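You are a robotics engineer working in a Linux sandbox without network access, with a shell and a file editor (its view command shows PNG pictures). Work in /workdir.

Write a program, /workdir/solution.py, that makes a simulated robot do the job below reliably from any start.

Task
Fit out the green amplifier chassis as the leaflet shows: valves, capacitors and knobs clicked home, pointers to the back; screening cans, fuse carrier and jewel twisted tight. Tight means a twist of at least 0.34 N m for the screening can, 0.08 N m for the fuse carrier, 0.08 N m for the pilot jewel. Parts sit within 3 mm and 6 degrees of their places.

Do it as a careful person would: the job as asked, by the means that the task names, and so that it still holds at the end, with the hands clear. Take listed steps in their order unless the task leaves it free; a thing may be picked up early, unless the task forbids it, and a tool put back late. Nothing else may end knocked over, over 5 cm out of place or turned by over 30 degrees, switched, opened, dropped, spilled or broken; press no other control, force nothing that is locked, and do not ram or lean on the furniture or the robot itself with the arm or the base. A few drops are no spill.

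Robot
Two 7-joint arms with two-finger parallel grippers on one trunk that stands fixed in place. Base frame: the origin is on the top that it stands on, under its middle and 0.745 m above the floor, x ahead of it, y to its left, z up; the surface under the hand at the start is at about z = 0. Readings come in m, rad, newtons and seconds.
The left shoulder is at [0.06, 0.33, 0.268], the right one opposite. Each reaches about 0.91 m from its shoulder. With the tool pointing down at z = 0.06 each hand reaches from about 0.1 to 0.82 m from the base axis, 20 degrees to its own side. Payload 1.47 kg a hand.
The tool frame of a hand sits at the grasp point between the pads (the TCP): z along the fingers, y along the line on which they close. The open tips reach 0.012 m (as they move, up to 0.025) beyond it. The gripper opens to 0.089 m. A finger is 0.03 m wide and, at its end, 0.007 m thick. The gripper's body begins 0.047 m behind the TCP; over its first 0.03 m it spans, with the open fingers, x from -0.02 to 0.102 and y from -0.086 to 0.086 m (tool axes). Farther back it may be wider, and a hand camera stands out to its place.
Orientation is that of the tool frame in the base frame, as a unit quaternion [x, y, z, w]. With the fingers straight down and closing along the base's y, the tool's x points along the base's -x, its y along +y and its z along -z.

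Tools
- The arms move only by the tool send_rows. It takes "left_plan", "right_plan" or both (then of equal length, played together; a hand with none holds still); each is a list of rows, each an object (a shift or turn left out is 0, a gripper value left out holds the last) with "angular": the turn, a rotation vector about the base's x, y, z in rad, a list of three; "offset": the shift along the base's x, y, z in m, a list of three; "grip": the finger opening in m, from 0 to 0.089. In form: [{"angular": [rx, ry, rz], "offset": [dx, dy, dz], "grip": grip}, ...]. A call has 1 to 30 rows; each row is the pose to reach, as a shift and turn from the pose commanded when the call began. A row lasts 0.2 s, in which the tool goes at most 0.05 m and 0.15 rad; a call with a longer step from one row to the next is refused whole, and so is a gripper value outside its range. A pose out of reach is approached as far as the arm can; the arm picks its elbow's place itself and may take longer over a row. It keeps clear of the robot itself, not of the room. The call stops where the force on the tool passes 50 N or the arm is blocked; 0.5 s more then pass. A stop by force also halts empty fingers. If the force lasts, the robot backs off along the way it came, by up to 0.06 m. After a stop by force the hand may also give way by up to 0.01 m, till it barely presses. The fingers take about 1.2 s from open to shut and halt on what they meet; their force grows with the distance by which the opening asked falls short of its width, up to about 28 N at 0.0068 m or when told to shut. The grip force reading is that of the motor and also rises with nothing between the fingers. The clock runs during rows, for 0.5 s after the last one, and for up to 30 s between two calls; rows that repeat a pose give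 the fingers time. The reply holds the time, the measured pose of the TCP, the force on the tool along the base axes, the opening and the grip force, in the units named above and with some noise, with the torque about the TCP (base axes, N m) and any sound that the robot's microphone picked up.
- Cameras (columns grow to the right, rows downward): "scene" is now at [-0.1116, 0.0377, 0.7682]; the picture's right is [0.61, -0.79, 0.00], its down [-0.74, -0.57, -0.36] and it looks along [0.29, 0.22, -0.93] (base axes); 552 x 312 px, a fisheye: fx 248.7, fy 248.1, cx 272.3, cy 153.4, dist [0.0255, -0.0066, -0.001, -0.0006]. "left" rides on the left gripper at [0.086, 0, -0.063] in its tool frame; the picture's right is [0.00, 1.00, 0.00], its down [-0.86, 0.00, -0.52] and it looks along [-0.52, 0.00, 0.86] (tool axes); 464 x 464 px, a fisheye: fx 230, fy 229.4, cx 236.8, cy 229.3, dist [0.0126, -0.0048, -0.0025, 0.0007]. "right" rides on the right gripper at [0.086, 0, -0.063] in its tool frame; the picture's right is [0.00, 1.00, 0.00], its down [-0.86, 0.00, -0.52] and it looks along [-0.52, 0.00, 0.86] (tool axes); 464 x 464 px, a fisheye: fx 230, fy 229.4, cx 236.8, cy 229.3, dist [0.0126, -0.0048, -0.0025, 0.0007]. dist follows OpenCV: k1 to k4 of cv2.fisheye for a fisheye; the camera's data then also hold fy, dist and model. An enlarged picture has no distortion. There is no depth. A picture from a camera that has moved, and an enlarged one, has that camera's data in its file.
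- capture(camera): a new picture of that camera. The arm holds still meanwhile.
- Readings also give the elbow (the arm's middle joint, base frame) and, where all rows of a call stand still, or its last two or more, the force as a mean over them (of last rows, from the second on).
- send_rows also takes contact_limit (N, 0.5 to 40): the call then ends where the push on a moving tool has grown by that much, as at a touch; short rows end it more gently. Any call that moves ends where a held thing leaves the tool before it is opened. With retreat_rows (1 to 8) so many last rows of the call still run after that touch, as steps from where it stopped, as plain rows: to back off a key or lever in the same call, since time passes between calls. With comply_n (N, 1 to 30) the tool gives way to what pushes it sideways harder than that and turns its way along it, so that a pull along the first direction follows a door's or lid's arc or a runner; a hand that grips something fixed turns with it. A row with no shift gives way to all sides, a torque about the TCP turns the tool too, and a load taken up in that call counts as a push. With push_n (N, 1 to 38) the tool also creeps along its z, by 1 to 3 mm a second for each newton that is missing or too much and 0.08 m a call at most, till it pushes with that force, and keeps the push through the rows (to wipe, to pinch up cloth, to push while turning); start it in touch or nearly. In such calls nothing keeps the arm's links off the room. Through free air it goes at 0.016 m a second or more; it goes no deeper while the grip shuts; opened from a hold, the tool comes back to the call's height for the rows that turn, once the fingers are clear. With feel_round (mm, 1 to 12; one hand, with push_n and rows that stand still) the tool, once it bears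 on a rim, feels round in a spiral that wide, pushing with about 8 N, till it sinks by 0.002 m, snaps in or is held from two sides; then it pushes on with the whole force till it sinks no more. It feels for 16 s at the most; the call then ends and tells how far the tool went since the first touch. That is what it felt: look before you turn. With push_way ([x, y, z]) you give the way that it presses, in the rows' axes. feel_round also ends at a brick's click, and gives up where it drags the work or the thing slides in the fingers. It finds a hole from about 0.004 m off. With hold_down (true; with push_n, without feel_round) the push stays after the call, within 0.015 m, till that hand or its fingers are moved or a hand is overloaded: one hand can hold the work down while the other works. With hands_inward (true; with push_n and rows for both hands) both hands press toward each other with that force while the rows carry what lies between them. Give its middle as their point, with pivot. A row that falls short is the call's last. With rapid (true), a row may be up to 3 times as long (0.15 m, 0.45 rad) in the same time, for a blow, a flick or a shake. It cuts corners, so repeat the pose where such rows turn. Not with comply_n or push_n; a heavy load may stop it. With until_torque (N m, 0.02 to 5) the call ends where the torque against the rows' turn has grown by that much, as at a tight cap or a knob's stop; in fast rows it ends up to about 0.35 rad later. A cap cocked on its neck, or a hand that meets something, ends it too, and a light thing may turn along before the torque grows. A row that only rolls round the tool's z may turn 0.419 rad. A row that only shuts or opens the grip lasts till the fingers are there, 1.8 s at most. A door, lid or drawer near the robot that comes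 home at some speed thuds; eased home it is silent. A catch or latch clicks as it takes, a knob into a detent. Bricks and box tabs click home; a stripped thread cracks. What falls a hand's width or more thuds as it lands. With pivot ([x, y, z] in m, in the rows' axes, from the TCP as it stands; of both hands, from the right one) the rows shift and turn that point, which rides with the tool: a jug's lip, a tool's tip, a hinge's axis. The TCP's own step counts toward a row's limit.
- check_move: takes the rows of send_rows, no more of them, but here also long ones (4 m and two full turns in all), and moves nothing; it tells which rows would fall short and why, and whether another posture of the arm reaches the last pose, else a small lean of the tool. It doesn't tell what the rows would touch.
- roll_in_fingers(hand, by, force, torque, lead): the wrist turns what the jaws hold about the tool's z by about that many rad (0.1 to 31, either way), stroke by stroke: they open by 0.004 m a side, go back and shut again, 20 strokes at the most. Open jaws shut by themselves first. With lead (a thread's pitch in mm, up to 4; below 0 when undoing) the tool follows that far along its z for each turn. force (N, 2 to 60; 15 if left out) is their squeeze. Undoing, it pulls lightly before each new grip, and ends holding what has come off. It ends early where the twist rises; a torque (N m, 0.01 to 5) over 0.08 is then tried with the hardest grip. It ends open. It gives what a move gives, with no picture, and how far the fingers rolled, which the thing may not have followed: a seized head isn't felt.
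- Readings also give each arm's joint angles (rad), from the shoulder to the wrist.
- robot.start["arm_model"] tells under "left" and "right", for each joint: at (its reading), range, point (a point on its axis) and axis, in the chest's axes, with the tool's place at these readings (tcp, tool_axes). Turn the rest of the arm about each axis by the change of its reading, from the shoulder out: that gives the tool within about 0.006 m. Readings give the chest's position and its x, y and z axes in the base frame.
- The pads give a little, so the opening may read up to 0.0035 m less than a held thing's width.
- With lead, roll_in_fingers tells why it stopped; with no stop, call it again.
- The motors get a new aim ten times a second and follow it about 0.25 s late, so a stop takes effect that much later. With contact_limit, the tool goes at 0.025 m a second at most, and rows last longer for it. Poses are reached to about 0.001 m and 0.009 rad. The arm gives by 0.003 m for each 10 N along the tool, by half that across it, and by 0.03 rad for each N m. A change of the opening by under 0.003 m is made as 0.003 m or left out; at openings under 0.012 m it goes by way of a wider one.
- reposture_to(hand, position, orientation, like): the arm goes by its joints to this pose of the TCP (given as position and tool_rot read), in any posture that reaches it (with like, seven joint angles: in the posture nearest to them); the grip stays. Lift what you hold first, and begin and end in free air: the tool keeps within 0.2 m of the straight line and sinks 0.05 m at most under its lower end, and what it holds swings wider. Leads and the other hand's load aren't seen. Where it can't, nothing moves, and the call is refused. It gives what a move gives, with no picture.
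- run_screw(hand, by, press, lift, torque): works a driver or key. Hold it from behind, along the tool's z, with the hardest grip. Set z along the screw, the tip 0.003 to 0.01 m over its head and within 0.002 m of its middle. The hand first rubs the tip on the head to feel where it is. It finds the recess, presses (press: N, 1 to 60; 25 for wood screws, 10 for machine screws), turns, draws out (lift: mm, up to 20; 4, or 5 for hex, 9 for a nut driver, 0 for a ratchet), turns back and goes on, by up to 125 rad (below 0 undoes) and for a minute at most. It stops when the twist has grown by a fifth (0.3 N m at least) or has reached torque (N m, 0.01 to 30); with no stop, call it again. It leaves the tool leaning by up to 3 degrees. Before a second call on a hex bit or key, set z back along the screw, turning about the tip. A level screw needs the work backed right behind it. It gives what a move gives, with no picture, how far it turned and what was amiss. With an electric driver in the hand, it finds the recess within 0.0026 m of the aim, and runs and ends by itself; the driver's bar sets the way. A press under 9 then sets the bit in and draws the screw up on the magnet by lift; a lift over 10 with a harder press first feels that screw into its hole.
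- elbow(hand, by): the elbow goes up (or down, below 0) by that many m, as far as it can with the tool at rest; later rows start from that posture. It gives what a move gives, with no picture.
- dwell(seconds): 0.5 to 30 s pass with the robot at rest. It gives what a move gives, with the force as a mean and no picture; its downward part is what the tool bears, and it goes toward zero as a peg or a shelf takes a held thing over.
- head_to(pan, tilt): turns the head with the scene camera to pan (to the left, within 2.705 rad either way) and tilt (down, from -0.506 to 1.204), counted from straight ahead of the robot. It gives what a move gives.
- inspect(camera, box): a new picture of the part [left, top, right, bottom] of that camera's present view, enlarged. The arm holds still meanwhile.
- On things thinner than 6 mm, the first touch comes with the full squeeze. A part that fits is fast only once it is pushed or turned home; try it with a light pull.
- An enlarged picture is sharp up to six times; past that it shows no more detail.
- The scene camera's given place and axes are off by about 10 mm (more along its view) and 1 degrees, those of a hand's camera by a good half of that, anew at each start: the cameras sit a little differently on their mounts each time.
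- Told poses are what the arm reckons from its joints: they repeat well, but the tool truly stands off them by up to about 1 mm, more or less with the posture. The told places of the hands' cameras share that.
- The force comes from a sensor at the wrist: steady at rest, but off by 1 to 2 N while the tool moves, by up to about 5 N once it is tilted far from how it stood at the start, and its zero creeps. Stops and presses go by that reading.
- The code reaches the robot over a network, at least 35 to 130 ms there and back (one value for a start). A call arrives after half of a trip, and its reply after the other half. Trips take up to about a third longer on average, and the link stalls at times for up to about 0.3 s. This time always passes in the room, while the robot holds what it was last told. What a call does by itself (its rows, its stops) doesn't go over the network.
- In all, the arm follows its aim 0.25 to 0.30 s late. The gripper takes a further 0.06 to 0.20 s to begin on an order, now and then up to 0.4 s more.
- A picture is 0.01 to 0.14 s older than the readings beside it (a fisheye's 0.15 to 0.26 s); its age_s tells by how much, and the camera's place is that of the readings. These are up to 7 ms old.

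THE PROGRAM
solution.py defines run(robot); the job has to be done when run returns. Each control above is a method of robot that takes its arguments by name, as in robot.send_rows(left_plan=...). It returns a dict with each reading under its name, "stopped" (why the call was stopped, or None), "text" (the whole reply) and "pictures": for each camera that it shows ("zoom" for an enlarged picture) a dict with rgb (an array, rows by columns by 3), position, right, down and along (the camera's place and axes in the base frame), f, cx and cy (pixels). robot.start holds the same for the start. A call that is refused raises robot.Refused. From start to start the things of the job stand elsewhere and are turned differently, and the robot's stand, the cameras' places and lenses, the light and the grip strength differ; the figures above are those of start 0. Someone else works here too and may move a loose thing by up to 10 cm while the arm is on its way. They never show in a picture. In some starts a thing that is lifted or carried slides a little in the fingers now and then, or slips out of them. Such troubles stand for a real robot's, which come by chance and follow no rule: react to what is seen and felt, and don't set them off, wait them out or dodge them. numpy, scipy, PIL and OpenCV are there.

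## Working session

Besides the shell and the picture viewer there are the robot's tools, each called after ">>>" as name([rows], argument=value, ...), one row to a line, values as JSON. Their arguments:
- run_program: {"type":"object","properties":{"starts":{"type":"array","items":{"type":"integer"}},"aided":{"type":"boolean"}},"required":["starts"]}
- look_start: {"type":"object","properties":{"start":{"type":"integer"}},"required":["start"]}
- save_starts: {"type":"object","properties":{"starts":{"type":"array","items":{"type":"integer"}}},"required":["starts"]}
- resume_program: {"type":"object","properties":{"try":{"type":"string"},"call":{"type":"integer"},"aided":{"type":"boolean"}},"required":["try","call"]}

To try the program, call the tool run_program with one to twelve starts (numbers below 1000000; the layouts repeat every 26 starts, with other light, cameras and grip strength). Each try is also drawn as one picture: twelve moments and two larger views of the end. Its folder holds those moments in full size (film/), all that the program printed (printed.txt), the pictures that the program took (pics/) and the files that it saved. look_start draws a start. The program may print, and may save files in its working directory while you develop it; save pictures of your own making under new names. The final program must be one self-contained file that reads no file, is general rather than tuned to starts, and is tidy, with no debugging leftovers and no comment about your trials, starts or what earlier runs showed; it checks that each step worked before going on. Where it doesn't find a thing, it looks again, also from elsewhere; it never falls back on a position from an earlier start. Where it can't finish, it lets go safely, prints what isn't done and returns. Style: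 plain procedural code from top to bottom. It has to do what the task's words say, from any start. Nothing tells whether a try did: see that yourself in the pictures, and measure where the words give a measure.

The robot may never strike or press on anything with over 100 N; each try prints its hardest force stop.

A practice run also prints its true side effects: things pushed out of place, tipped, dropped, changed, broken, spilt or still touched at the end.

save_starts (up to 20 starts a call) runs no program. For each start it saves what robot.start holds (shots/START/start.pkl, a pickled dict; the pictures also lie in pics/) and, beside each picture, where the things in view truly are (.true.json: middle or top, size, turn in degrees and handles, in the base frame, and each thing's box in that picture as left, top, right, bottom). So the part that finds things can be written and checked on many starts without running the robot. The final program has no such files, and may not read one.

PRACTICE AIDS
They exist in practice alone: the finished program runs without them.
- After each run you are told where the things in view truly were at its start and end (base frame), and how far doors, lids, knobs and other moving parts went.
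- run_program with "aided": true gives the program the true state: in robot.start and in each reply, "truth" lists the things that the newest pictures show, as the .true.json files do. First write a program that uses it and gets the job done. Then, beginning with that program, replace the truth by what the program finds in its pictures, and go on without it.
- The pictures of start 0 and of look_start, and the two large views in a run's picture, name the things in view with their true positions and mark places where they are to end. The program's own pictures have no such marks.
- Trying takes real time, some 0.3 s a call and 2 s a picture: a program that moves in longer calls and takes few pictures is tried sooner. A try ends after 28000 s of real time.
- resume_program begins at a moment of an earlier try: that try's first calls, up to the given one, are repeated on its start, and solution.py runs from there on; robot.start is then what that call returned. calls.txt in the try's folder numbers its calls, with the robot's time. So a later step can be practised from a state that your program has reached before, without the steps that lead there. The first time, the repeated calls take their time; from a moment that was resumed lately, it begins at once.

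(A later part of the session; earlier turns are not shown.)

```bash
cd /workdir; cat dev/src/j_stock.py dev/src/m_main.py
```

```text
# ---------------------------------------------------------------- taking stock

LOOKOUTS = [(-400, -130), (-420, 140), (-150, -210), (-150, 160), (100, 160), (130, -190), (370, 130), (370, -130)]
TILE = 125                                  # mm between the middles of the pictures of a search


def loose(kind):
    return [part for part in PARTS if part['kind'] == kind and not part.get('fitted')]


def forget(part):
    PARTS[:] = [other for other in PARTS if other is not part]


def spine_of(part):
    return part['at'] + np.linspace(0.2, 0.8, 5)[:, None] * height_of(part['kind']) * part['axes'][:, 2]


def collides(part, but=None):
    """Whether this pose runs through a fixed thing or through another part."""
    others = [other for other in PARTS if other is not but]
    solids = [solid for name, solid in BENCH['solids'].items() if name != 'leaflet']
    return (clearance(spine_of(part), 0, solids + [solid for other in others for solid in part_solids(other)]) < 0.001
            or any(clearance(spine_of(other), 0, part_solids(part)) < 0.001 for other in others))


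def in_rack(kind, point, reach):
    poses = [{'kind': kind, 'at': on_bench(*hole), 'axes': np.eye(3)} for hole in RACK_HOLES.get(kind, ())]
    return [dict(pose, racked=True) for pose in poses if np.linalg.norm((pose['at'] - point)[:2]) < reach]


def scan(hand, lookout, tiles, side):
    """Pictures of the tiles round a lookout (bench mm), each with its middle; and a wide picture."""
    if not look_at(hand, on_bench(*lookout, 130), 0.245, side):
        return [], None
    pictures = [(zoom(hand, point, 0.125), point) for point in [on_bench(*tile, 15) for tile in tiles]]
    return [pair for pair in pictures if pair[0]], photograph(hand)


def sightings(picture, point):
    """All that may be a missing part in this picture."""
    view, found = study(picture, point, 0.135, 0.0005), []
    for kind in SHAPES:
        if sum(part['kind'] == kind for part in PARTS) < len(PLACES[kind]):
            poses = [pose for pose in search(view, kind, point, 0.092, 0.002, rest_turns(kind, 24), 4)
                     if pose['score'] > 200]
            found += [rate([view], refine([view], pose, (0.01, 0.01, 0.002, 0.1, 0.1, 0.3))) for pose in poses]
            found += [rate([view], pose) for pose in in_rack(kind, point, 0.092)]
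    return [pose for pose in found if pose['colour'] > 0.4 and pose['sharp'] > 0.4 and pose['score'] > 400
            and corners_of(pose)[:, 2].min() < floor_under(middle_of(pose)) + 0.02]


def survey(hand, side, reach=(5, 3)):
    """Search the bench, so many tiles to each side. The pictures from the back also place the leaflet."""
    tiles = grid(np.zeros(2), np.eye(2), TILE * vec(*reach), TILE).reshape(-1, 2)
    nearest = np.linalg.norm(tiles[:, None] - LOOKOUTS, axis=-1).argmin(1)
    pictures, wides = [], []
    for k, lookout in enumerate(LOOKOUTS):
        more, wide = scan(hand, lookout, tiles[nearest == k], side)
        pictures += more
        if wide and abs(lookout[0]) < 200 and lookout[1] > 0:
            wides.append(wide)
    if wides and 'leaflet foot' not in BENCH['solids']:
        find_leaflet(wides)
    dbg_pictures(pictures, wides)
    return [pose for picture, point in pictures for pose in sightings(picture, point)]


def search_round(hand, point, side):
    """Search the neighbourhood of a point."""
    middle = in_bench(point)[:2]
    tiles = middle + TILE / 2 * np.array([(1, 1), (1, -1), (-1, -1), (-1, 1)])
    return [pose for picture, point in scan(hand, middle, tiles, side)[0] for pose in sightings(picture, point)]


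def close_view(hand, part):
    half = 0.065 if height_of(part['kind']) > 0.05 else 0.045
    picture = zoom(hand, middle_of(part), half)
    dbg_keep(picture, 'close', part=dict(part))
    return picture and study(picture, middle_of(part), half, half / 210)


def settled(part):
    """The pose made exact, where it is next to a plain way of resting."""
    kind, middle, axes = part['kind'], middle_of(part), part['axes']
    floors = {floor_under(corner) for corner in corners_of(part)[::3]}
    if abs(axes[2, 2]) > 0.994:
        axis = np.sign(axes[2, 2]) * UP
    elif abs(axes[2, 2]) < 0.06 and kind != 'knob':
        axis = unit(axes[:, 2] * (1, 1, 0)) - 0.022 * UP * (kind == 'footed valve')
    else:
        return part
    pose = placed(kind, middle, frame(axis, axes[:, 0]))
    drop = max(floors) - corners_of(pose)[:, 2].min()
    return dict(part, at=pose['at'] + drop * UP, axes=pose['axes']) if abs(drop) < 0.0025 else part


def best_fit(views, part):
    """The pose near that of the part that suits the views best."""
    kind, middle = part['kind'], middle_of(part)
    poses = [leaning for pose in search(views[0], kind, middle, 0.016, 0.001, rest_turns(kind, 72), 6)
             for leaning in leanings(views[0], pose)]
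    fits = [rate(views, settled(refine(views, pose, (0.01, 0.01, 0.004, 0.2, 0.2, 0.3))))
            for pose in poses + [placed(kind, middle, part['axes'])]]
    fits += [rate(views, refine(views, pose, (3e-4, 3e-4, 1e-4, 1e-3, 1e-3, 1e-3))) for pose in in_rack(kind, middle, 0.03)]
    return max(fits, key=lambda fit: fit['score'] * (1.2 if fit.get('racked') else 1))


def right_way_up(views, part):
    """The part with its ends the right way round, and whether the views leave no doubt of that.
    A can has a small hole in its top and a wide one below, a capacitor a light disc on top."""
    kind, middle, axis, vote = part['kind'], middle_of(part), part['axes'][:, 2], 0
    if kind not in ('can', 'capacitor'):
        return dict(part, sure=True)
    other_way = dict(part, **placed(kind, middle, part['axes'] @ about_y(np.pi)))
    for view in views:
        facing = unit(view['eye'] - middle) @ axis
        if abs(facing) > 0.48 and kind == 'can':
            end = middle + np.sign(facing) * axis * height_of(kind) / 2
            vote += np.sign(facing) * (ring_in(view, end, axis, 0.0058) - ring_in(view, end, axis, 0.0121) + 0.08) / 0.17
        elif abs(facing) > 0.48:
            vote += (rate([view], part)['score'] - rate([view], other_way)['score']) / 350
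    return dict(part if vote >= 0 else other_way, sure=abs(vote) > 1, vote=abs(vote))


def has_brown_foot(views, part):
    reds = [view['looks'][paint(view, part, len(view['rgb']))[0] == 1, 1] for view in views]
    return part['kind'] == 'footed valve' and np.mean(np.concatenate(reds) > 0.42) > 0.35


def merit(fit):
    """Above 0 for a fit that can be trusted. Plain glass is mimicked by so much that it has to fit better."""
    return min(fit['colour'], 1.2) + 4 * fit['sharp'] - (4.3 if fit['kind'] == 'small valve' and not fit.get('racked') else 3.7)


def mistaken(views, fit):
    """Whether a part of another kind, with a like outline, suits the views better."""
    alike = ('can', 'small valve', 'footed valve')
    return fit['kind'] in alike and not fit.get('racked') and any(
        best_fit(views, placed(kind, middle_of(fit), fit['axes']))['score'] > 1.2 * fit['score']
        for kind in alike if kind != fit['kind'])


def examine(hand, part):
    """Look at a part from close by and from several sides, and note its pose. False if it is not there."""
    views, fit, side = [], part, UP
    for look in range(4):
        if look_at(hand, middle_of(fit), 0.19, side, [part], [view['eye'] for view in views]):
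            view = close_view(hand, fit)
            if view:
                views.append(view)
                fit = right_way_up(views, best_fit(views, fit))
                dbg_fit('examine %d' % look, fit, views)
                if len(views) >= 2 and (merit(fit) < -0.9 or merit(fit) > 0.3 and fit['sure']):
                    break
        homeward = unit((on_bench(100, -60, 0) - middle_of(fit)) * (1, 1, 0))
        axis = fit['axes'][:, 2] * (1, 1, 0)
        along = unit(axis) * np.sign(axis @ homeward) if abs(fit['axes'][2, 2]) < 0.7 else homeward
        side = unit(UP + 1.1 * about_z((0, np.pi, 1.2, 0)[look]) @ along)
    if not views or merit(fit) < 0 or collides(fit, part) or mistaken(views, fit):
        return False
    part.update(at=fit['at'], axes=fit['axes'], sure=fit['sure'], brown=has_brown_foot(views, fit), examined=True, real=True)
    return True


def take_stock(hand, candidates=()):
    """Fill the gaps in the set of parts from the candidates, and examine each part whose pose is in doubt."""
    while True:
        for pose in sorted(candidates, key=lambda pose: -pose['score'] * (3 if pose.get('racked') else 1)):
            if sum(part['kind'] == pose['kind'] for part in PARTS) < len(PLACES[pose['kind']]) and not collides(pose):
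                PARTS.append({key: pose[key] for key in ('kind', 'at', 'axes')})
        doubtful = [part for part in PARTS if not part.get('examined')]
        if not doubtful:
            return
        part = min(doubtful, key=lambda part: np.linalg.norm(part['at'] - pose_of(hand)[0]))
        kind, middle = part['kind'], middle_of(part)
        candidates = [pose for pose in candidates
                      if pose['kind'] != kind or np.linalg.norm(middle_of(pose) - middle) > 0.015]
        if not examine(hand, part):
            dbg('  not there:', kind, in_bench(middle).round())
            forget(part)
            if part.get('real'):
                candidates += search_round(hand, middle, UP)


# ---------------------------------------------------------------- the job

ORDER = ('knob', 'jewel', 'fuse', 'capacitor', 'small valve', 'can', 'footed valve')


def move_aside(hand, part, found):
    dbg('  rest plan', part['kind'], in_bench(middle_of(part)).round(), 'cost %.1f' % found['cost'], '->', in_bench(middle_of(found['put']['goal'])).round(), found['put']['goal']['axes'][:, 2].round(1))
    part['moves'] = part.get('moves', 0) + 1
    if pick(hand, part, found):
        put_down(hand, found['put'])
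        get_rid(hand, found)


def make_room(hand, parts):
    """Move a loose neighbour away from parts that the hand cannot get at. False if there is none to move."""
    others = [(np.linalg.norm(middle_of(other) - middle_of(part)), other) for part in parts for other in PARTS
              if other is not part and not other.get('fitted') and other['kind'] != 'small valve']
    for gap, other in sorted(others, key=lambda pair: pair[0]):
        found = gap < 0.13 and plan_rest(hand, other)
        if found:
            move_aside(hand, other, found)
            return True
    return False


def clear_the_back(hand):
    """Fetch the tall parts from behind the chassis, before fitted ones stand in the way."""
    for _ in range(10):
        behind = [part for part in PARTS if part['kind'] in ORDER[3:] and part.get('fetched', 0) < 4
                  and in_bench(middle_of(part))[1] > 85 and abs(in_bench(middle_of(part))[0]) < 200]
        if not behind:
            break
        part = min(behind, key=lambda part: part.get('fetched', 0))
        part['fetched'], found = part.get('fetched', 0) + 1, plan_rest(hand, part)
        if found:
            move_aside(hand, part, found)
        else:
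            shove(hand, part)
        take_stock(hand)


def candidates_for(hand, kind, place):
    """The loose parts that belong in this place. If none is known, the bench is searched again."""
    for side in (None, UP, unit(on_bench(0, -500, 1000) - on_bench(0, 0, 0))):
        take_stock(hand, () if side is None else survey(hand, side))
        parts = [part for part in loose(kind) if part['brown'] == (place == BROWN_SOCKET)]
        if parts:
            break
    return parts


def choose(hand, parts, place):
    """The part to take next and the plan for it: into the place if that is easy enough, or else to a
    better spot on the bench."""
    plans = [(part, plan_fit(hand, part, place)) for part in parts if part['sure'] or part.get('moves', 0) > 1]
    plans = [(found['cost'] - 1.5 * part.get('moves', 0), part, dict(found, fits=True)) for part, found in plans if found]
    if min([cost for cost, _, _ in plans], default=np.inf) > 2.2:
        others = [(part, plan_rest(hand, part)) for part in parts]
        plans += [(1.5 + 0.5 * found['cost'] + part.get('moves', 0), part, found) for part, found in others if found]
    return min(plans, key=lambda option: option[0], default=(0, None, None))[1:]


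def fit(hand, kind, place):
    """Bring a part of this kind into this place, and twist it tight if it is made for that."""
    BARRED.clear()
    for _ in range(20):
        if BENCH.pop('doubted', False):
            follow_chassis(hand)
        parts = candidates_for(hand, kind, place)
        part, found = choose(hand, parts, place)
        if not found:
            dbg('  NO PLAN', len(parts), len(BARRED))
            if not parts or not (BARRED or make_room(hand, parts) or any(shove(hand, part) for part in parts)):
                return False
            BARRED.clear()
        elif not found.get('fits'):
            move_aside(hand, part, found)
        else:
            dbg('  fit plan', in_bench(middle_of(part)).round(), 'cost %.1f' % found['cost'], 'lean %.0f' % np.degrees(np.arccos(min(1, -found['held']['axes'][2, 2]))))
            if pick(hand, part, found):
                if insert(hand, found['put']):
                    break
                dbg('  INSERT FAILED')
                bar(found['put'])
                BENCH['doubted'] = True
                get_rid(hand, found)
    else:
        return False
    let_go(hand, found['put']['back'], fitted=True, examined=True)
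    part.update(at=on_bench(*place[:2], SEATED[kind] + TWISTED.get(kind, 0)), axes=found['put']['goal']['axes'])
    BARRED.clear()
    return kind not in TWISTED or (twist_can if kind == 'can' else screw_in)(hand, part)


def name_of(kind, place):
    if kind == 'footed valve':
        return 'the brown-footed valve' if place == BROWN_SOCKET else 'a black-footed valve'
    return {'jewel': 'the pilot jewel', 'fuse': 'the fuse carrier', 'can': 'a screening can'}.get(kind, 'a ' + kind)


def try_to_fit(hand, kind, place):
    """Fit a part. If the robot refuses a call, empty the hand and try once more."""
    for _ in range(2):
        try:
            return fit(hand, kind, place)
        except NOW['robot'].Refused as refusal:
            print('The robot refused a call:', refusal)
            get_rid(hand, {})
    return False


def run(robot):
    NOW.update(robot.start, robot=robot)
    note_mounts(robot.start['pictures'])
    hand = 'left'
    if not find_chassis():
        print('Nothing is done: the chassis was not found.')
        return
    take_turn(hand)
    if not (calibrate(hand) or calibrate(hand)):
        print('Nothing is done: the sockets could not be measured.')
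        return
    take_stock(hand, survey(hand, UP, (4, 2)))
    if len(PARTS) < sum(map(len, PLACES.values())):
        dbg_stock()
        take_stock(hand, survey(hand, unit(on_bench(0, -500, 1000) - on_bench(0, 0, 0))))
    dbg_stock()
    clear_the_back(hand)
    undone = []
    for kind in ORDER:
        for place in PLACES[kind]:
            dbg_step(kind, place)
            if (kind == 'can' and ('small valve', place) in undone) or not try_to_fit(hand, kind, place):
                undone.append((kind, place))
                dbg('FAILED', kind)
    travel(hand, PARKED[hand])
    print('Not done: ' + ', '.join(name_of(*step) for step in undone) if undone else 'All parts are fitted.')
```

```bash
cd /workdir; cat dev/src/k_work.py dev/src/l_twist.py
```

```text
# ---------------------------------------------------------------- handling

ENTRY = {                                   # mm above its seat at which a part first meets its fitting
    'knob': 13, 'jewel': 18, 'fuse': 19, 'capacitor': 18, 'small valve': 8, 'can': 63, 'footed valve': 14,
}
TWISTED = {                                 # mm above its seat at which a part rests when it is ready to be turned
    'jewel': 4.5, 'fuse': 5, 'can': 3,
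}


def holding(hand):
    """Whether the fingers are still as far apart as the part is wide."""
    return gap_of(hand) > HELD[hand]['width'] - 0.005


def bar(way):
    BARRED.append((way['position'], way['axes']))


def carried(hand):
    return in_base(HELD[hand], *pose_of(hand))


def grip_to(hand, gap):
    if abs(gap_of(hand) - gap) > 0.002:
        set_grip(hand, gap)


def back_out(hand, back):
    """Draw the tool straight back, with the robot's own guard against a touch."""
    return slide(hand, pose_of(hand)[0] + back, step=0.015)


def lift(hand, back):
    """Raise what the hand holds into free air: straight up if there is room, or else the way the hand came."""
    (position, axes), solids = pose_of(hand), obstacles(hand)
    for rise in (0.07 * UP, 0.045 * UP, back + 0.02 * UP, back):
        joints = follow(hand, joints_of(hand), position + rise, axes)
        way = position + np.linspace(0.3, 1, 6)[:, None] * rise
        if (joints is not None and arm_room(hand, joints[None], tool_balls(hand), solids)[0] > 0.005
                and room_for(way, axes, hand_balls(gap_of(hand)), solids).min() > 0):
            break
    slide(hand, position + min(0.012, rise[2]) * UP, step=0.006)
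    slide(hand, position + rise, step=0.015)
    return rise


def still_there(hand, part):
    """Whether the part still lies as it was seen, judged from just before it."""
    view = close_view(hand, part)
    if not view or outline(view, part) is None:
        return True
    fit = rate([view], refine([view], part, (0.003, 0.003, 0.0003, 0.01, 0.01, 0.1)))
    shift, telling = middle_of(fit) - middle_of(part), 0 if part['kind'] == 'knob' else 2
    dbg_fit('before', fit, [view], shift=shift)
    return (merit(fit) > -0.9 and np.linalg.norm(shift) < 0.0045
            and fit['axes'][:, telling] @ part['axes'][:, telling] > 0.99)


def pick(hand, part, found):
    """Take the part as planned and lift it. False if the hand comes away empty."""
    position, axes, back = found['position'], found['axes'], found['back']
    grip_to(hand, found['gap'])
    if not go_and_settle(hand, found['joints'], (position + back, axes)):
        bar(found)
        return False
    part['examined'] = False
    if not still_there(hand, part) and np.linalg.norm(part.get('doubted', np.inf) - middle_of(part)) > 0.003:
        part['doubted'] = middle_of(part)
        return False
    if slide(hand, position, axes, step=0.02, contact_limit=6):
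        set_grip(hand, 0)
        dbg('  gripped %.1f of %.1f' % (gap_of(hand) / MM, found['width'] / MM), NOW[hand + '_ft_force'], 'off', (pose_of(hand)[0] - position) / MM)
        if -0.004 < gap_of(hand) - found['width'] < 0.003:
            HELD[hand] = dict(found['held'], width=found['width'], seen=part)
            forget(part)
            found['rise'] = lift(hand, back)
            return still_held(hand)
        set_grip(hand, min(0.089, max(found['gap'], gap_of(hand) + 0.006)))
    dbg('  pick failed', (pose_of(hand)[0] - position) / MM, NOW[hand + '_ft_force'])
    bar(found)
    back_out(hand, position + back - pose_of(hand)[0])
    return False


def still_held(hand):
    """Whether the part is still in the hand. If it is not, it is noted as lying somewhere below."""
    if not holding(hand):
        call('dwell', seconds=2)
    if gap_of(hand) > 0.004:
        return True
    print('The %s slipped out of the fingers.' % HELD[hand]['kind'])
    dbg('  SLIPPED at', in_bench(pose_of(hand)[0]).round())
    lying = placed(HELD[hand]['kind'], middle_of(carried(hand)), about_y(np.pi / 2))
    leave(hand, dict(lying, at=lying['at'] + (floor_under(lying['at']) - corners_of(lying)[:, 2].min()) * UP))
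    return False


def leave(hand, pose, **state):
    """Note that the held part now has this pose."""
    part = HELD.pop(hand)['seen']
    part.update(at=pose['at'], axes=pose['axes'], **state)
    PARTS.append(part)
    return part


def let_go(hand, back, **state):
    pose = carried(hand)
    set_grip(hand, min(0.089, HELD[hand]['width'] + LET_GO))
    part = leave(hand, pose, **state)
    back_out(hand, back)
    return part


def poses_in_hand(hand):
    """The pose of the part in the hand as it was believed and as the camera sees it now, the likelier first.
    The part may have slid along the pads or swung between them."""
    part, (position, axes) = carried(hand), pose_of(hand)
    view = close_view(hand, part)
    if not view:
        return [HELD[hand]] * 2

    def seen_from(x, z, angle):
        swung = turn(angle * axes[:, 1])
        start = placed(part['kind'], position + swung @ (middle_of(part) - position) + axes @ vec(x, 0, z) * MM,
                       swung @ part['axes'])
        return rate([view], refine([view], start, (0.003, 0.0005, 0.003, 0.02, 0.15, 0.02), axes=axes))

    def likeliest(fits):
        return max(fits, key=lambda fit: fit['sharp'] - 8 * np.linalg.norm(middle_of(fit) - middle_of(part)))

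    shifts, was = ((0, 0), (5, 0), (-5, 0), (0, 6), (0, -6)), rate([view], part)
    fit = likeliest([seen_from(x, z, 0) for x, z in shifts])
    if fit['sharp'] < 0.85:
        fit = likeliest([fit] + [seen_from(x, z, angle) for x, z in shifts for angle in (0.25, -0.25, 0.5, -0.5)])
    seen = dict(HELD[hand], **in_tool(fit, position, axes))
    dbg_fit('in hand', fit, [view], was=was, axes=axes)
    moved = fit['sharp'] - was['sharp'] > (0.09 if fit['sharp'] > 0.9 else 0.15)
    return [seen, HELD[hand]] if moved else [HELD[hand], seen]


def put_down(hand, put):
    """Carry the held part to where the plan puts it, lower it till it touches and let it go."""
    position, axes, back = put['position'], put['axes'], put['back']
    arrived = travel(hand, put['joints'], (position + back, axes))
    if not still_held(hand):
        return
    if not arrived or not slide(hand, position + 0.012 * UP, axes, step=0.015):
        bar(put)
        return
    for _ in range(3):
        slide(hand, position - 0.003 * UP, axes, step=0.003, contact_limit=4)
        if pose_of(hand)[0][2] < position[2] + 0.002:
            break
    dbg('  put down', (pose_of(hand)[0] - position) / MM, NOW[hand + '_ft_force'])
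    if still_held(hand):
        let_go(hand, back)


def get_rid(hand, found):
    """Empty the hand safely: where the part was taken from, on a free spot, or else straight below."""
    if hand in HELD and 'rise' in found:
        joints = follow(hand, found['joints'], found['position'] + found['rise'], found['axes'])
        put_down(hand, dict(found, joints=found['joints'] if joints is None else joints, back=found['rise']))
    for _ in range(3):
        if hand in HELD:
            held, spots = HELD[hand], free_spots(hand, carried(hand))
            put = way_to_put(hand, held, held['width'], rests(held, held['width'], spots), obstacles(hand))
            if put:
                put_down(hand, put)
    if hand in HELD:
        slide(hand, pose_of(hand)[0] * (1, 1, 0), step=0.01, contact_limit=6)
        let_go(hand, 0.06 * UP)


def shove(hand, part):
    """Push a part out of a tight spot with the shut fingers. False if there is no way to do that."""
    way = plan_push(hand, part)
    if not way:
        return False
    position, axes, back, push = way['position'], way['axes'], way['back'], way['push']
    dbg('  push plan', part['kind'], in_bench(middle_of(part)).round(), (push @ BENCH['axes'] / MM).round(), (BENCH['axes'].T @ axes).T.round(1).tolist())
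    set_grip(hand, 0)
    bar(way)
    if go_and_settle(hand, way['joints'], (position + back, axes)):
        if slide(hand, position, axes, step=0.02, contact_limit=6):
            slide(hand, position + push + 0.004 * unit(push), axes, step=0.01, contact_limit=6)
            dbg('  pushed', ((pose_of(hand)[0] - position) @ BENCH['axes'] / MM).round(), NOW[hand + '_ft_force'])
            part['at'] = part['at'] + (pose_of(hand)[0] - position - 0.004 * unit(push)) * (1, 1, 0)
            back_out(hand, -0.004 * unit(push))
        back_out(hand, back)
    part['examined'] = False
    return True


def press(hand, force, **options):
    """Push straight down with this force for a moment. True if something was heard to snap home."""
    reply = send(hand, [{'offset': [0, 0, 0]}] * 8, push_n=force, push_way=[0, 0, -1], **options)
    dbg('  press', force, 'at', in_bench(carried(hand)['at']).round(1) if hand in HELD else '', NOW[hand + '_ft_force'], reply['stopped'] or '', heard(reply))
    return 'snap' in heard(reply)


def heard(reply):
    return ' '.join(line for line in reply['text'].splitlines() if line.startswith('heard'))


def push_home(hand, goal):
    """Push the held part from just over its fitting into it, and hard only if it has entered. True once it
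    has snapped in, or for a part that is twisted, once it lies deep enough."""
    kind = goal['kind']

    def height():
        return (carried(hand)['at'] - goal['at'])[2] / MM

    for _ in range(20):
        before = height()
        if press(hand, 6, comply_n=1):
            return True
        if before - height() < 1.5 or not holding(hand):
            break
    if kind in TWISTED or not holding(hand):
        return holding(hand) and height() < TWISTED[kind] + 5
    before = height()
    if press(hand, 14, comply_n=1):
        return True
    entered = height() < 0.5 * ENTRY[kind] or (before - height() > 1.1 and 'valve' in kind)
    return entered and holding(hand) and (press(hand, 26) or press(hand, 26))


def insert(hand, put):
    """Bring the held part over its place and into it. False, with the part still held or lost, if it fails."""
    goal = put['goal']
    arrived = go_and_settle(hand, put['joints'], (put['position'] + put['back'], put['axes']))
    if not still_held(hand) or not arrived or not holding(hand):
        return False
    for attempt in range(6):
        likelier, other = poses_in_hand(hand)
        HELD[hand] = other if attempt == 1 else likelier
        position, axes = tool_for(HELD[hand], goal)
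        if np.linalg.norm(turn_between(put['axes'], axes)) > 0.17:
            break
        aside = 0.0022 * about_z((0, 0, 0, 2, 1, 3)[attempt] * np.pi / 2) @ unit(np.cross(axes[:, 1], UP)) * (attempt > 1)
        over = position + aside + (ENTRY[goal['kind']] + 4) * MM * UP
        slide(hand, over, axes, step=0.012, contact_limit=8)
        if apart(pose_of(hand), (vec(*over[:2], pose_of(hand)[0][2]), axes)) > 0.004:
            break
        if push_home(hand, goal):
            return True
        if not still_held(hand):
            return False
        slide(hand, vec(*pose_of(hand)[0][:2], over[2] + 0.003), step=0.01)
    slide(hand, put['position'] + put['back'], put['axes'], step=0.015)
    return False


# ---------------------------------------------------------------- twisting

TWIST_GRIP = {'jewel': 5, 'fuse': 21, 'can': 55}        # mm up the part at which the fingertips hold it


def grip_from_above(hand, part, yaws, sweep):
    """Take hold of a part that stands in its place, with room to turn it clockwise."""
    width = 2 * max(radius for radius, _, _ in HULLS[part['kind']]) * MM
    position = part['at'] + (TWIST_GRIP[part['kind']] * MM + fingertip(width)) * UP
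    balls, solids, ways = hand_balls(width + 0.008), obstacles(hand, [part]), []
    for yaw in yaws:
        axes = about_z(BENCH['yaw'] + yaw) @ about_y(np.pi)
        way = way_in(hand, position, axes, balls, solids, [0.05 * UP])
        if way:
            joints = way['joints'] + np.linspace(0, sweep, 7)[:, None] * JOINT_SIGN[hand] * np.eye(7)[6]
            if within_limits(joints).all():
                room = room_for(position, axes @ about_z(vec(0, sweep)), balls, solids).min()
                ways.append(dict(way, cost=way['cost'] - 100 * min(room, 0.005)))
    if not ways:
        return False
    way = min(ways, key=lambda way: way['cost'])
    grip_to(hand, width + 0.008)
    if not travel(hand, way['joints'], (position + way['back'], way['axes'])):
        bar(way)
        return False
    if slide(hand, position, way['axes'], step=0.02, contact_limit=6):
        NOW['idle torque'] = NOW[hand + '_torque'][2]
        set_grip(hand, 0)
        dbg('  gripped for the twist %.1f of %.1f' % (gap_of(hand) / MM, width / MM), NOW[hand + '_ft_force'], joints_of(hand))
        if abs(gap_of(hand) - width) < 0.003:
            return True
        set_grip(hand, width + 0.008)
    back_out(hand, position + way['back'] - pose_of(hand)[0])
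    return False


def screw_in(hand, part):
    """Roll the jewel or the fuse carrier in the fingers until the twist rises."""
    if not any(grip_from_above(hand, part, np.arange(12) * np.pi / 6, 1.0) for _ in range(4)):
        return False
    tight = False
    for _ in range(5):
        reply = call('roll_in_fingers', hand=hand, by=8.0, lead=1.5, torque=0.12, force=15)
        dbg('  roll', in_bench(pose_of(hand)[0]).round(1), reply['text'].split('chest axes')[-1][60:].replace('\n', ' | ')[-200:])
        tight = 'twist' in reply['text']
        if tight:
            break
    back_out(hand, 0.05 * UP)
    return tight


def roll(hand, angle, **options):
    """Turn the tool clockwise, seen from above. True if the twist reached the limit given."""
    rows = [{'angular': [0, 0, -0.125 * k]} for k in range(1, round(angle / 0.125) + 1)]
    return 'torque' in (send(hand, rows, **options)['stopped'] or '')


def twist_can(hand, part):
    """Turn the can clockwise, pressing it down at first, until the wrist feels more than the twist asked.
    The wrist springs back when it stops, so a short turn follows before the fingers open."""
    strokes = 0
    for _ in range(9):
        if not grip_from_above(hand, part, np.radians([45, 225, 35, 215, 55, 235]), 1.75):
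            continue
        load, tight = NOW[hand + '_torque'][2] - NOW['idle torque'], False
        R0 = pose_of(hand)[1]
        if strokes:
            tight = roll(hand, 1.25, until_torque=max(0.05, max(0.36, 0.4 - 0.01 * strokes) - load))
            dbg('  stroke turned %.2f' % turn_between(R0, pose_of(hand)[1])[2], dbg_yaw(hand, part))
            roll(hand, 0.5)
        else:
            roll(hand, 1.75, until_torque=0.45, push_n=5)
        dbg('  twist', strokes, 'load %.2f turned %.2f tq %.2f' % (load, turn_between(R0, pose_of(hand)[1])[2], NOW[hand + '_torque'][2] - NOW['idle torque']), in_bench(pose_of(hand)[0]).round(1), 'TIGHT' if tight else '', dbg_yaw(hand, part))
        set_grip(hand, 0.038)
        back_out(hand, 0.05 * UP)
        if tight:
            return True
        strokes += 1
    return False
```

```bash
cd /workdir; cat dev/src/e_camera.py; cat dev/show.sh; cat dev/load.py | head -80; cat dev/t52.py; cat dev/t42.py
```

```text
# ---------------------------------------------------------------- cameras

def told_view(picture):
    view = dict(picture, eye=np.array(picture['position'], float))
    view['axes'] = np.stack([picture['right'], picture['down'], picture['along']], -1).astype(float)
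    return view


def corrected(view, correction):
    return dict(view, eye=view['eye'] + view['axes'] @ correction[:3], axes=view['axes'] @ turn(correction[3:6]))


def note_mounts(pictures):
    for hand in HANDS:
        view, (position, axes) = told_view(pictures[hand]), pose_of(hand)
        MOUNTS[hand] = dict(view, eye=axes.T @ (view['eye'] - position), axes=axes.T @ view['axes'])


def view_from(hand, position, axes):
    """The hand camera's view with the tool at this pose, without a picture."""
    mount = MOUNTS[hand]
    return dict(mount, eye=position + axes @ mount['eye'], axes=axes @ mount['axes'])


def project(view, points):
    local = (points - view['eye']) @ view['axes']
    if view.get('model') != 'fisheye':
        return local[..., :2] / local[..., 2:].clip(1e-3) * view['f'] + (view['cx'], view['cy'])
    angle = np.arctan2(np.linalg.norm(local[..., :2], axis=-1, keepdims=True), local[..., 2:])
    radius = angle * np.polyval([*view['dist'][::-1], 1], angle ** 2)
    return unit(local[..., :2]) * radius * (view['f'], view['fy']) + (view['cx'], view['cy'])


def sample(image, pixels):
    """The image's values at pixel positions (rows, columns, 2); 0 outside it."""
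    pixels = pixels.astype(np.float32)
    return cv2.remap(image, pixels[..., 0], pixels[..., 1], cv2.INTER_LINEAR)


def grid(middle, axes, half, step):
    """Points (rows, columns, 3) on the plane through the middle along the first two axes."""
    count = np.round(np.broadcast_to(half, 2) / step).astype(int)
    x, y = np.meshgrid(np.arange(-count[0], count[0] + 1) * step, np.arange(-count[1], count[1] + 1) * step)
    return middle + x[..., None] * axes[:, 0] + y[..., None] * axes[:, 1]


def photograph(hand, box=None):
    """A picture of the hand's camera, placed by the tool's pose and the calibrated mount."""
    reply = call('inspect', camera=hand, box=box) if box else call('capture', camera=hand)
    view = view_from(hand, *pose_of(hand))
    return dict(reply['pictures']['zoom' if box else hand], eye=view['eye'], axes=view['axes'],
                gripper=gripper_solids(hand))


def zoom(hand, point, half):
    """An enlarged picture of what lies within about half of the point, or None if that is out of view."""
    view = view_from(hand, *pose_of(hand))
    u, v = project(view, point)
    size = np.clip(view['f'] * half / np.linalg.norm(point - view['eye']), 20, 150)
    height, width = view['rgb'].shape[:2]
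    if not (10 < u < width - 10 and 10 < v < height - 10):
        return None
    u, v = np.clip(u, size, width - size), np.clip(v, size, height - size)
    return photograph(hand, [int(u - size), int(v - size), int(u + size), int(v + size)])


def go_and_settle(hand, joints, pose=None):
    if not travel(hand, joints, pose):
        return False
    call('dwell', seconds=0.5)
    return True


def in_sight(eyes, point, solids):
    """Whether no solid stands between each eye and the point."""
    share = np.linspace(0, 1, 40)[:, None]
    first = point + 0.025 * unit(eyes - point)
    return clearance(first[:, None] + share * (eyes - first)[:, None], 0.004 + 0.008 * (1 - share[:, 0]), solids) > 0


def viewpoints(hand, point, reach, side, but, used):
    """Postures, best first, that put the camera about this far from the point, near to this side of it
    and away from the eyes that were used before."""
    sides = [UP] + [vec(np.sin(off) * np.cos(a), np.sin(off) * np.sin(a), np.cos(off))
                    for off in np.radians([16, 32, 46, 58]) for a in np.arange(16) * np.pi / 8]
    eyes = np.array([point + reach * more * s for s in sides for more in (1, 1.3, 1.7)
                     if all(s @ unit(eye - point) < 0.93 for eye in used)])
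    eyes = eyes[in_sight(eyes, point, obstacles(hand, but))]
    mount, now, options = MOUNTS[hand], pose_of(hand)[1], []
    for eye in eyes:
        cost = 3 * np.arccos(min(1, unit(eye - point) @ side)) + 1.5 * np.log(np.linalg.norm(eye - point) / reach)
        for axes in frame(point - eye) @ about_z(np.arange(12) * np.pi / 6) @ about_y(0.12):
            position = eye - axes @ mount['eye']
            if np.linalg.norm(position - 0.25 * axes[:, 2] - SHOULDER[hand]) < 0.7:
                options.append((cost + 0.3 * np.linalg.norm(turn_between(now, axes)), position, axes))
    options.sort(key=lambda option: option[0])
    balls, solids, found = tool_balls(hand), obstacles(hand), []
    for cost, position, axes in options:
        if len(found) >= 12 or (len(found) >= 5 and cost > min(f[0] for f in found)):
            break
        if clearance(position + balls[:, :3] @ axes.T, balls[:, 3], solids) > 0.025:
            joints, ease = best_posture(hand, position, axes, balls, solids, 0.015, joints_of(hand))
            if joints is not None:
                found.append((cost + ease, joints))
    return [joints for _, joints in sorted(found, key=lambda f: f[0])]


def look_at(hand, point, reach, side=UP, but=(), used=()):
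    return any(go_and_settle(hand, joints) for joints in viewpoints(hand, point, reach, side, but, used)[:5])
show () 
{ 
    awk -v a=$2 -v b=$3 '($1+0>=a && $1+0<=b)' runs/$1/dbg.txt | grep -v 'changed by as much' | sed -E 's/ +/ /g; s/\[ /[/g' | cut -c1-200;
    echo
}
import glob,pickle,json,sys,time
exec(''.join(open(f).read() for f in sorted(glob.glob('/workdir/dev/src/[a-y]_*.py'))))
np.set_printoptions(precision=3,suppress=True,linewidth=170)
def std_bench(s): set_bench(vec(0.4555,0.2494,0)+(0.0355*vec(1,1,0) if s%26==2 else 0),np.radians(-135))
def load(run):
    L=pickle.load(open(f'/workdir/runs/{run}'+'/log.pkl','rb'))
    for v in L:
        if 'png' in v: v['rgb']=cv2.imdecode(v['png'],1)
    for v in L:
        for p in v.get('parts',[])+[v.get('part') or {},v.get('held') or {}]:
            if p.get('kind') in('black valve','brown valve'): p['kind']='footed valve'
    if run.startswith('021'):
        for v in L:
            o,y=v['bench']; v['eye']=v['eye']+(o[2]-0.0011)*v['left'][0][1][:,2]; v['bench']=(o*(1,1,0),y)
    return L
def montage(ims,cols,out='/workdir/dev/v.png',scale=1):
    ims=[cv2.resize(np.ascontiguousarray(i),None,fx=scale,fy=scale,interpolation=cv2.INTER_AREA) if scale!=1 else i for i in ims]
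    h=max(i.shape[0] for i in ims); w=max(i.shape[1] for i in ims); M=np.zeros((-(-len(ims)//cols)*h,cols*w,3),np.uint8)
    for k,i in enumerate(ims): r,c=divmod(k,cols); M[r*h:r*h+i.shape[0],c*w:c*w+i.shape[1]]=i if i.ndim==3 else i[...,None]
    cv2.imwrite(out,M[:,:,::-1])
def draw_solid(im,v,solid,col=(255,255,0)):
    m,ax,h=solid
    if len(h)==3:
        import itertools
        for a in range(3):
            for s in itertools.product((1,-1),repeat=2):
                P=np.zeros((12,3)); P[:,a]=np.linspace(-1,1,12); P[:,[i for i in range(3) if i!=a]]=s; P=m+(P*h)@ax.T
                if ((P-v['eye'])@v['axes'][:,2]>0.02).all(): cv2.polylines(im,[(project(v,P)*16).astype(np.int32)],False,col,1,cv2.LINE_AA,4)
    else:
        t=np.linspace(0,6.3,40)
        for s in (1,-1):
            P=m+np.c_[h[0]*np.cos(t),h[0]*np.sin(t),s*h[1]+0*t]@ax.T
            if ((P-v['eye'])@v['axes'][:,2]>0.02).all(): cv2.polylines(im,[(project(v,P)*16).astype(np.int32)],False,col,1,cv2.LINE_AA,4)
def ray(v,uv):
    x=(uv[0]-v['cx'])/v['f']; y=(uv[1]-v['cy'])/v.get('fy',v['f']) if v.get('model') else (uv[1]-v['cy'])/v['f']
    if v.get('model'):
        td=np.hypot(x,y); t=td
        for _ in range(8): t=td/np.polyval([*v['dist'][::-1],1],t*t)
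        return v['axes']@vec(np.sin(t)*x/td,np.sin(t)*y/td,np.cos(t))
    return v['axes']@unit(vec(x,y,1))
def tri(*obs):
    M=np.zeros((3,3)); b=np.zeros(3)
    for v,uv in obs: d=ray(v,uv); Q=np.eye(3)-np.outer(d,d); M+=Q; b+=Q@v['eye']
    P=np.linalg.solve(M,b); return in_bench(P).round(1),round(1000*max(np.linalg.norm(np.cross(P-v['eye'],ray(v,uv))) for v,uv in obs),1)
def onz(v,uv,z):
    d=ray(v,uv); return in_bench(v['eye']+d*(z*MM+BENCH['origin'][2]-v['eye'][2])/d[2]).round(1)
def plane(v,P0,ex,ey,xr,yr,res,tick=20):
    xs=np.arange(xr[0],xr[1],res); ys=np.arange(yr[1],yr[0],-res); X,Y=np.meshgrid(xs,ys)
    P=BENCH['origin']+((vec(*P0)+X[...,None]*vec(*ex)+Y[...,None]*vec(*ey))*MM)@BENCH['axes'].T
    im=sample(v['rgb'],project(v,P)).copy()
    for x in np.arange(np.ceil(xr[0]/tick)*tick,xr[1],tick):
        c=int((x-xr[0])/res); cv2.putText(im,'%d'%x,(c+2,12),0,0.36,(255,255,0))
        for y in np.arange(np.ceil(yr[0]/tick)*tick,yr[1],tick):
            r=int((yr[1]-y)/res); cv2.circle(im,(c,r),1,(255,255,0),-1)
            if x<xr[0]+tick: cv2.putText(im,'%d'%y,(2,r-2),0,0.36,(255,255,0))
    return im
KIND={'pointer knob':'knob','pilot jewel':'jewel','fuse carrier':'fuse','tall can capacitor':'capacitor','small glass valve':'small valve','screening can':'can','black-footed valve':'footed valve','brown-footed valve':'footed valve'}
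def enter(v):
    """restore NOW and BENCH for a logged picture"""
    set_bench(*v['bench'])
    for h in HANDS:
        (p,R),q,g=v[h]; NOW[h+'_position']=p; NOW[h+'_tool_rot']=Rotation.from_matrix(R).as_quat(); NOW[h+'_joint angles']=q; NOW[h+'_finger_gap']=g
        if 'mounts' in v: MOUNTS[h]=dict(v['mounts'][h],rgb=np.zeros((464,464,3),np.uint8))
    if 'gripper' not in v: v['gripper']=gripper_solids(v.get('hand','left'))
    return v
def overlay(view,parts,cols=((255,255,0),(0,255,255),(255,0,255)),txt=None):
    im=view['rgb'].copy()
    for p,c in zip(parts,list(cols)+[(255,255,0)]*30):
        o=outline(view,p)
        if o is None: continue
        for u in project(view,o[0]): cv2.circle(im,tuple(np.int32(u*16).tolist()),10,c,-1,cv2.LINE_AA,4)
    if txt:
        for k,t in enumerate(txt.split('\n')): cv2.putText(im,t,(3,16+17*k),0,0.55,(255,255,255),1,cv2.LINE_AA)
    return im
def dbg(*a,**k): pass
dbg_yaw=dbg_keep=dbg_fit=dbg_pictures=dbg_stock=dbg_step=dbg
def restore(v):
    enter(v); BENCH['solids']=dict(v['solids']); PARTS[:]=[dict(p) for p in v['parts']]; HELD.clear()
    if v.get('held'): HELD['left']=v['held']
    return v
exec(open('/workdir/dev/load.py').read())
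run,n=sys.argv[1],int(sys.argv[2]); L=load(run); hand='left'
v=restore([v for v in L if v['n']>n and v['tag']=='close'][0]); 
ref=middle_of([v for v in L if v['n']==n and v['tag']=='close'][0]['part'])
part=min(PARTS,key=lambda p:np.linalg.norm(middle_of(p)-ref))
print(part['kind'],in_bench(middle_of(part)).round(1),(BENCH['axes'].T@part['axes'][:,2]).round(3))
m,ax,h=BENCH['solids']['leaflet']; print('leaflet foot', in_bench(m-ax[:,2]*0.15).round(), np.degrees(np.arctan2(*(BENCH['axes'].T@ax[:,0])[[1,0]])).round(1))
solids=obstacles(hand,[part]); names=list(BENCH['solids'])+['o1','o2','o3']+[p['kind'] for p in PARTS if p is not part for _ in part_solids(p)]
for g in grips_of(part,np.radians(np.arange(-172.5,181,7.5)),2):
    A=BENCH['axes'].T@g['axes']
    r=room_for(g['positions'],g['axes'],wary_balls(g['width']),solids); k=r.argmax()
    if r[k]<-0.002 or (g['width']<0.05 and r[k]<0): continue
    worst=sorted((float(round(room_for(g['positions'][k],g['axes'],wary_balls(g['width']),[s])*1000,1)),str(n)) for n,s in zip(names,solids))[:2]
    cp=clear_places(g,part,solids); s=''
    if cp:
        c,pos,gap=cp[0]; Q=postures(hand,pos,g['axes']); j,c=best_posture(hand,pos,g['axes'],wary_balls(gap)[:2],solids,0.008,joints_of(hand)); s='posture %.1f n=%d'%(c,len(Q))
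        if j is None and len(Q):
            ro=arm_room(hand,Q,wary_balls(gap)[:2],solids); s+=' %s awk %.1f'%(rooms(hand,Q[[ro.argmax()]],wary_balls(gap)[:2],0.012),awkwardness(hand,Q).min())
        along=-0.07*g['axes'][:,2]; backs = [0.07 * unit(UP + unit(along)), along, 0.07 * UP, along * (1, 1, 0.4), 0.045 * UP, along * (0.7, 0.7, 0.3)]
        if j is not None: s+=' way %s'%bool(way_in(hand,pos,g['axes'],wary_balls(gap),solids+part_solids(part),backs))
    print('w %.0f x %s z %s best %.1f'%(g['width']*1000,A[:,0].round(1),A[:,2].round(2),r[k]*1000),in_bench(g['positions'][k]).round(),worst,len(cp),s)
t=time.time(); print(bool(plan_rest(hand,part)),time.time()-t)
exec(open('/workdir/dev/load.py').read())
run=sys.argv[1]; name=sys.argv[2]
L=load(run); last=None
for v in L:
    set_bench(*v['bench'])
    T=[tuple(in_bench(vec(*t['centre'])).round().astype(int).tolist())+(t['tilt'],t['yaw']) for t in v['truth'] or [] if name in t['name']]
    if T!=last: print(v['n'],round(v['clock']),v['tag'],in_bench(v['left'][0][0]).round(),T)
    last=T
```

```bash
cd /workdir; . dev/show.sh; show 032_start37 150 360 | cut -c1-190 | head -150
```

```text
 151 163.9 examine 1 small valve [-223. 65. 49.] sc 4095 col 1.83 sh 0.97 err [0.3 1.5 0. ] tilt 0/0
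 154 167.4 examine 0 capacitor [-366. 29. 29.] sc 8120 col 2.21 sh 0.99 err [-0.5 1.2 -0.7] tilt 90/90 vote 0.0
 157 171.0 examine 1 capacitor [-366. 29. 29.] sc 15339 col 2.00 sh 0.98 err [-0.4 1.2 -0.7] tilt 90/90 vote 5.1
 160 174.8 examine 0 footed valve [-395. 130. 28.] sc 9577 col 2.34 sh 0.95 err [0.7 0.7 3. ] tilt 106/108
 163 178.3 examine 1 footed valve [-396. 130. 25.] sc 15099 col 2.24 sh 0.91 err [0.6 0.8 0.3] tilt 106/108
 166 183.0 examine 0 capacitor [-253. 193. 17.] sc 9652 col 2.83 sh 0.96 err [0.9 1.1 0.3] tilt 90/90 vote 0.0
 169 187.3 examine 1 capacitor [-253. 193. 17.] sc 18237 col 2.78 sh 0.97 err [0.8 1.1 0.3] tilt 90/90 vote 8.0
 173 193.4 examine 0 can [117. 159. 15.] sc 7747 col 2.73 sh 0.91 err [0.6 0.1 -0.4] tilt 90/90 vote 0.0
 176 197.8 examine 1 can [117. 159. 15.] sc 13738 col 2.42 sh 0.90 err [0.7 0.1 -0.5] tilt 90/90 vote 2.5
 179 202.7 examine 0 knob [254. 45. 23.] sc -2080 col -3.00 sh 0.24 err [31.8 -78.7 -0.5] tilt 0/0
 182 206.3 examine 1 knob [255. 44. 23.] sc -5167 col -3.00 sh 0.18 err [30.2 -78.8 -0.5] tilt 0/0
 182 206.3 not there: knob [254. 43. 23.]
 185 210.1 examine 0 jewel [307. 26. 29.] sc 2755 col 2.79 sh 1.00 err [1. 0.2 4.7] tilt 2/0
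 188 213.8 examine 1 jewel [307. 26. 24.] sc 4198 col 1.77 sh 0.91 err [1.1 0.3 -0.5] tilt 0/0
 192 219.5 examine 0 can [429. 35. 15.] sc 4696 col 1.21 sh 0.95 err [0.6 -0. 0.6] tilt 90/90 vote 0.0
 196 227.8 examine 1 can [428. 35. 15.] sc 9924 col 1.31 sh 0.93 err [0.7 0.2 0.6] tilt 90/90 vote 1.2
 199 232.0 examine 0 knob [411. 92. 11.] sc 3203 col 3.00 sh 1.00 err [1.5 0.1 -0.5] tilt 0/0
 202 239.6 examine 1 knob [411. 92. 11.] sc 5105 col 1.90 sh 0.99 err [1.4 0.1 -0.5] tilt 0/0
 206 245.6 examine 0 knob [-230. -13. 38.] sc -953 col -1.88 sh 0.50 err [372.9 130.4 26.6] tilt 180/0
 210 250.7 examine 1 knob [-222. 17. 39.] sc -204 col -1.15 sh 0.66 err [384.5 105.5 27.5] tilt 172/0
 210 250.7 not there: knob [-229. -17. 37.]
 214 256.0 examine 0 footed valve [-292. -183. 27.] sc 9299 col 2.26 sh 0.95 err [0. 0.2 4.9] tilt 76/78
 217 260.2 examine 1 footed valve [-292. -183. 23.] sc 14792 col 2.11 sh 0.97 err [-0.4 0.6 0.6] tilt 79/78
 221 266.6 examine 0 knob [-215. 202. 10.] sc 740 col 0.50 sh 0.86 err [474.2 140.4 -13. ] tilt 103/0
 225 272.8 examine 1 knob [-215. 203. 8.] sc 1521 col 0.45 sh 0.82 err [474.9 139.7 -15. ] tilt 109/0
 229 277.6 examine 2 knob [-215. 203. 8.] sc 2346 col 0.44 sh 0.84 err [475.2 140.1 -14.9] tilt 108/0
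 229 277.6 STOCK {'knob': 4, 'jewel': 1, 'fuse': 1, 'capacitor': 2, 'small valve': 3, 'can': 3, 'footed valve': 3} unsure [] cpu 119
 229 277.6 rest plan can [117. 159. 15.] cost 2.5 -> [-180. -250. 15.] [-0.7 -0.7 0. ]
 234 285.7 before can [117. 159. 15.] sc 6038 col 1.97 sh 0.88 err [0.8 0.3 -0.4] tilt 90/90 shift [0.2 0.1 0.1]
 236 290.7 gripped 28.5 of 29.2 [0.2, 0.2, -0.2] off [-0.3 -0.12 -0.35]
 243 302.9 put down [-0.17 -0.52 -0.32] [0.5, 0.3, 0.4]
 249 309.4 examine 0 can [-179. -248. 15.] sc 8028 col 2.70 sh 0.95 err [-0.5 1. -0.4] tilt 90/90 vote 0.0
 253 314.7 examine 1 can [-179. -248. 15.] sc 14287 col 2.40 sh 0.95 err [-0.3 0.7 -0.4] tilt 90/90 vote 2.6
 253 314.7 STEP knob (128, -62) ref 1 cpu 122
 253 314.7 fit plan [269. -53. 23.] cost 0.3 lean 0
 258 323.2 before knob [269. -53. 23.] sc 2651 col 1.81 sh 0.95 err [0.4 -0.4 -0.5] tilt 0/0 shift [-0.4 -0.3 0. ]
 260 328.0 gripped 13.1 of 12.8 [0.2, 0.3, 0.1] off [0.27 -0.04 -0.54]
 266 337.1 in hand knob [128. -61. 105.] sc 1684 col 1.14 sh 0.91 err [-1.4 0.9 1.2] tilt 1/1 | moved [-1.8 0.2 0.7] rot [0.1 0.9 -0.2] was sh 0.86 err [0.4 0.7 0.4] tilt 0/1
 268 340.7 press 6 at [128.3 -62.5 69.4] [0.3, 0.7, -0.4] 
 269 342.9 press 6 at [128.1 -62. 65.4] [0.6, 1.0, 6.4] 
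 270 345.1 press 6 at [128.3 -62.1 65.4] [0.4, 1.1, 6.3] 
 271 347.3 press 14 at [128.1 -61.9 65.2] [0.1, 0.4, 13.8] 
 272 349.5 press 26 at [128.2 -62.4 64.1] [-5.2, 2.5, 25.4] heard: snap
 274 352.1 STEP knob (80, -62) ref 1 cpu 123
 274 352.1 fit plan [124. -181. 11.] cost 0.7 lean 0
 280 360.2 before knob [124. -181. 11.] sc 3323 col 2.99 sh 0.97 err [0.5 0.3 -0.5] tilt 0/0 shift [-0.1 -0.2 0. ]
 282 365.3 gripped 12.8 of 12.8 [0.1, 0.6, -0.1] off [-0.03 0.72 -0.04]
 290 375.3 in hand knob [80. -61. 105.] sc 1609 col 1.23 sh 0.89 err [-1.4 -0.1 2.4] tilt 0/0 | moved [-1.7 0.1 0. ] rot [0. -0.6 -0. ] was sh 0.74 err [0.3 -0.2 2.4] tilt 0/0
 292 378.8 press 6 at [80. -61.7 64.8] [-0.7, 1.4, 3.0] 
 293 381.0 press 6 at [79.9 -61.7 64.7] [-1.5, -0.5, 7.4] 
 294 383.2 press 14 at [79.8 -61.9 64.6] [1.2, 0.1, 10.9] 
 295 385.4 press 26 at [79.9 -62.1 63.5] [-7.3, 2.5, 25.9] heard: snap
 297 387.8 STEP knob (32, -62) ref 3 cpu 123
 297 387.8 rest plan knob [411. 92. 11.] cost 1.0 -> [240. 90. 23.] [0. 0. 1.]
 303 397.1 before knob [412. 92. 11.] sc 3188 col 2.93 sh 1.00 err [0.8 -0. -0.5] tilt 0/0 shift [-0.6 -0.2 0. ]
 305 402.2 gripped 12.8 of 12.8 [0.6, 0.3, 0.1] off [-0.07 0.52 0.16]
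 310 410.3 put down [-1.06 -0.44 0.26] [0.3, 0.8, 0.1]
 315 414.9 examine 0 knob [240. 90. 23.] sc 3208 col 3.00 sh 1.00 err [0.5 -0.5 -0.5] tilt 0/0
 318 418.9 examine 1 knob [240. 90. 23.] sc 5210 col 1.67 sh 0.97 err [0.5 -0.5 -0.5] tilt 0/0
 318 418.9 fit plan [240. 90. 23.] cost 0.2 lean 0
 322 426.2 before knob [240. 90. 23.] sc 3309 col 2.85 sh 0.97 err [0.5 0.2 -0.5] tilt 0/0 shift [0.1 0.6 0. ]
 324 431.2 gripped 12.8 of 12.8 [0.2, 0.5, -0.4] off [0.03 0.51 -0.44]
 330 437.9 in hand knob [32. -62. 107.] sc 1509 col 0.85 sh 0.94 err [-0.4 -0.9 0.2] tilt 3/1 | moved [-0.3 -0.2 -1.4] rot [0.1 2.6 0.3] was sh 0.80 err [-0.1 -0.8 1.7] tilt 0/1
 332 441.5 press 6 at [32. -61.5 65.9] [-2.1, 1.3, 6.7] 
 333 443.7 press 6 at [32. -61.6 65.9] [0.3, 0.4, 6.2] 
 334 445.9 press 14 at [31.7 -61.5 64.6] [-0.3, 1.8, 13.8] heard: snap
 336 448.5 STEP knob (-16, -62) ref 3 cpu 128
 336 448.5 NO PLAN 1 0
 336 448.5 rest plan capacitor [-253. 193. 17.] cost 2.0 -> [240. 50. 29.] [-0.4 -0.9 0. ]
 341 456.3 before capacitor [-253. 193. 17.] sc 9398 col 2.63 sh 0.96 err [0.4 1.3 0.4] tilt 90/90 shift [-0.4 0.1 0.1]
 343 461.4 gripped 34.7 of 34.6 [0.3, 0.8, 0.0] off [0.41 -0.5 -0.55]
 350 471.7 put down [-0.19 -0.33 -0.25] [0.3, 0.8, 0.0]
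 355 476.0 examine 0 capacitor [240. 49. 29.] sc 8437 col 2.30 sh 1.00 err [0.3 0.6 -0.8] tilt 90/90 vote 0.0
 358 479.9 examine 1 capacitor [240. 48. 29.] sc 14170 col 1.93 sh 0.90 err [0.3 0.8 -0.8] tilt 90/90 vote 2.7
 358 479.9 NO PLAN 1 0
 358 479.9 FAILED knob
 358 479.9 STEP jewel (-73, -62) ref 3 cpu 133
 358 479.9 fit plan [307. 26. 24.] cost 0.5 lean 0
```

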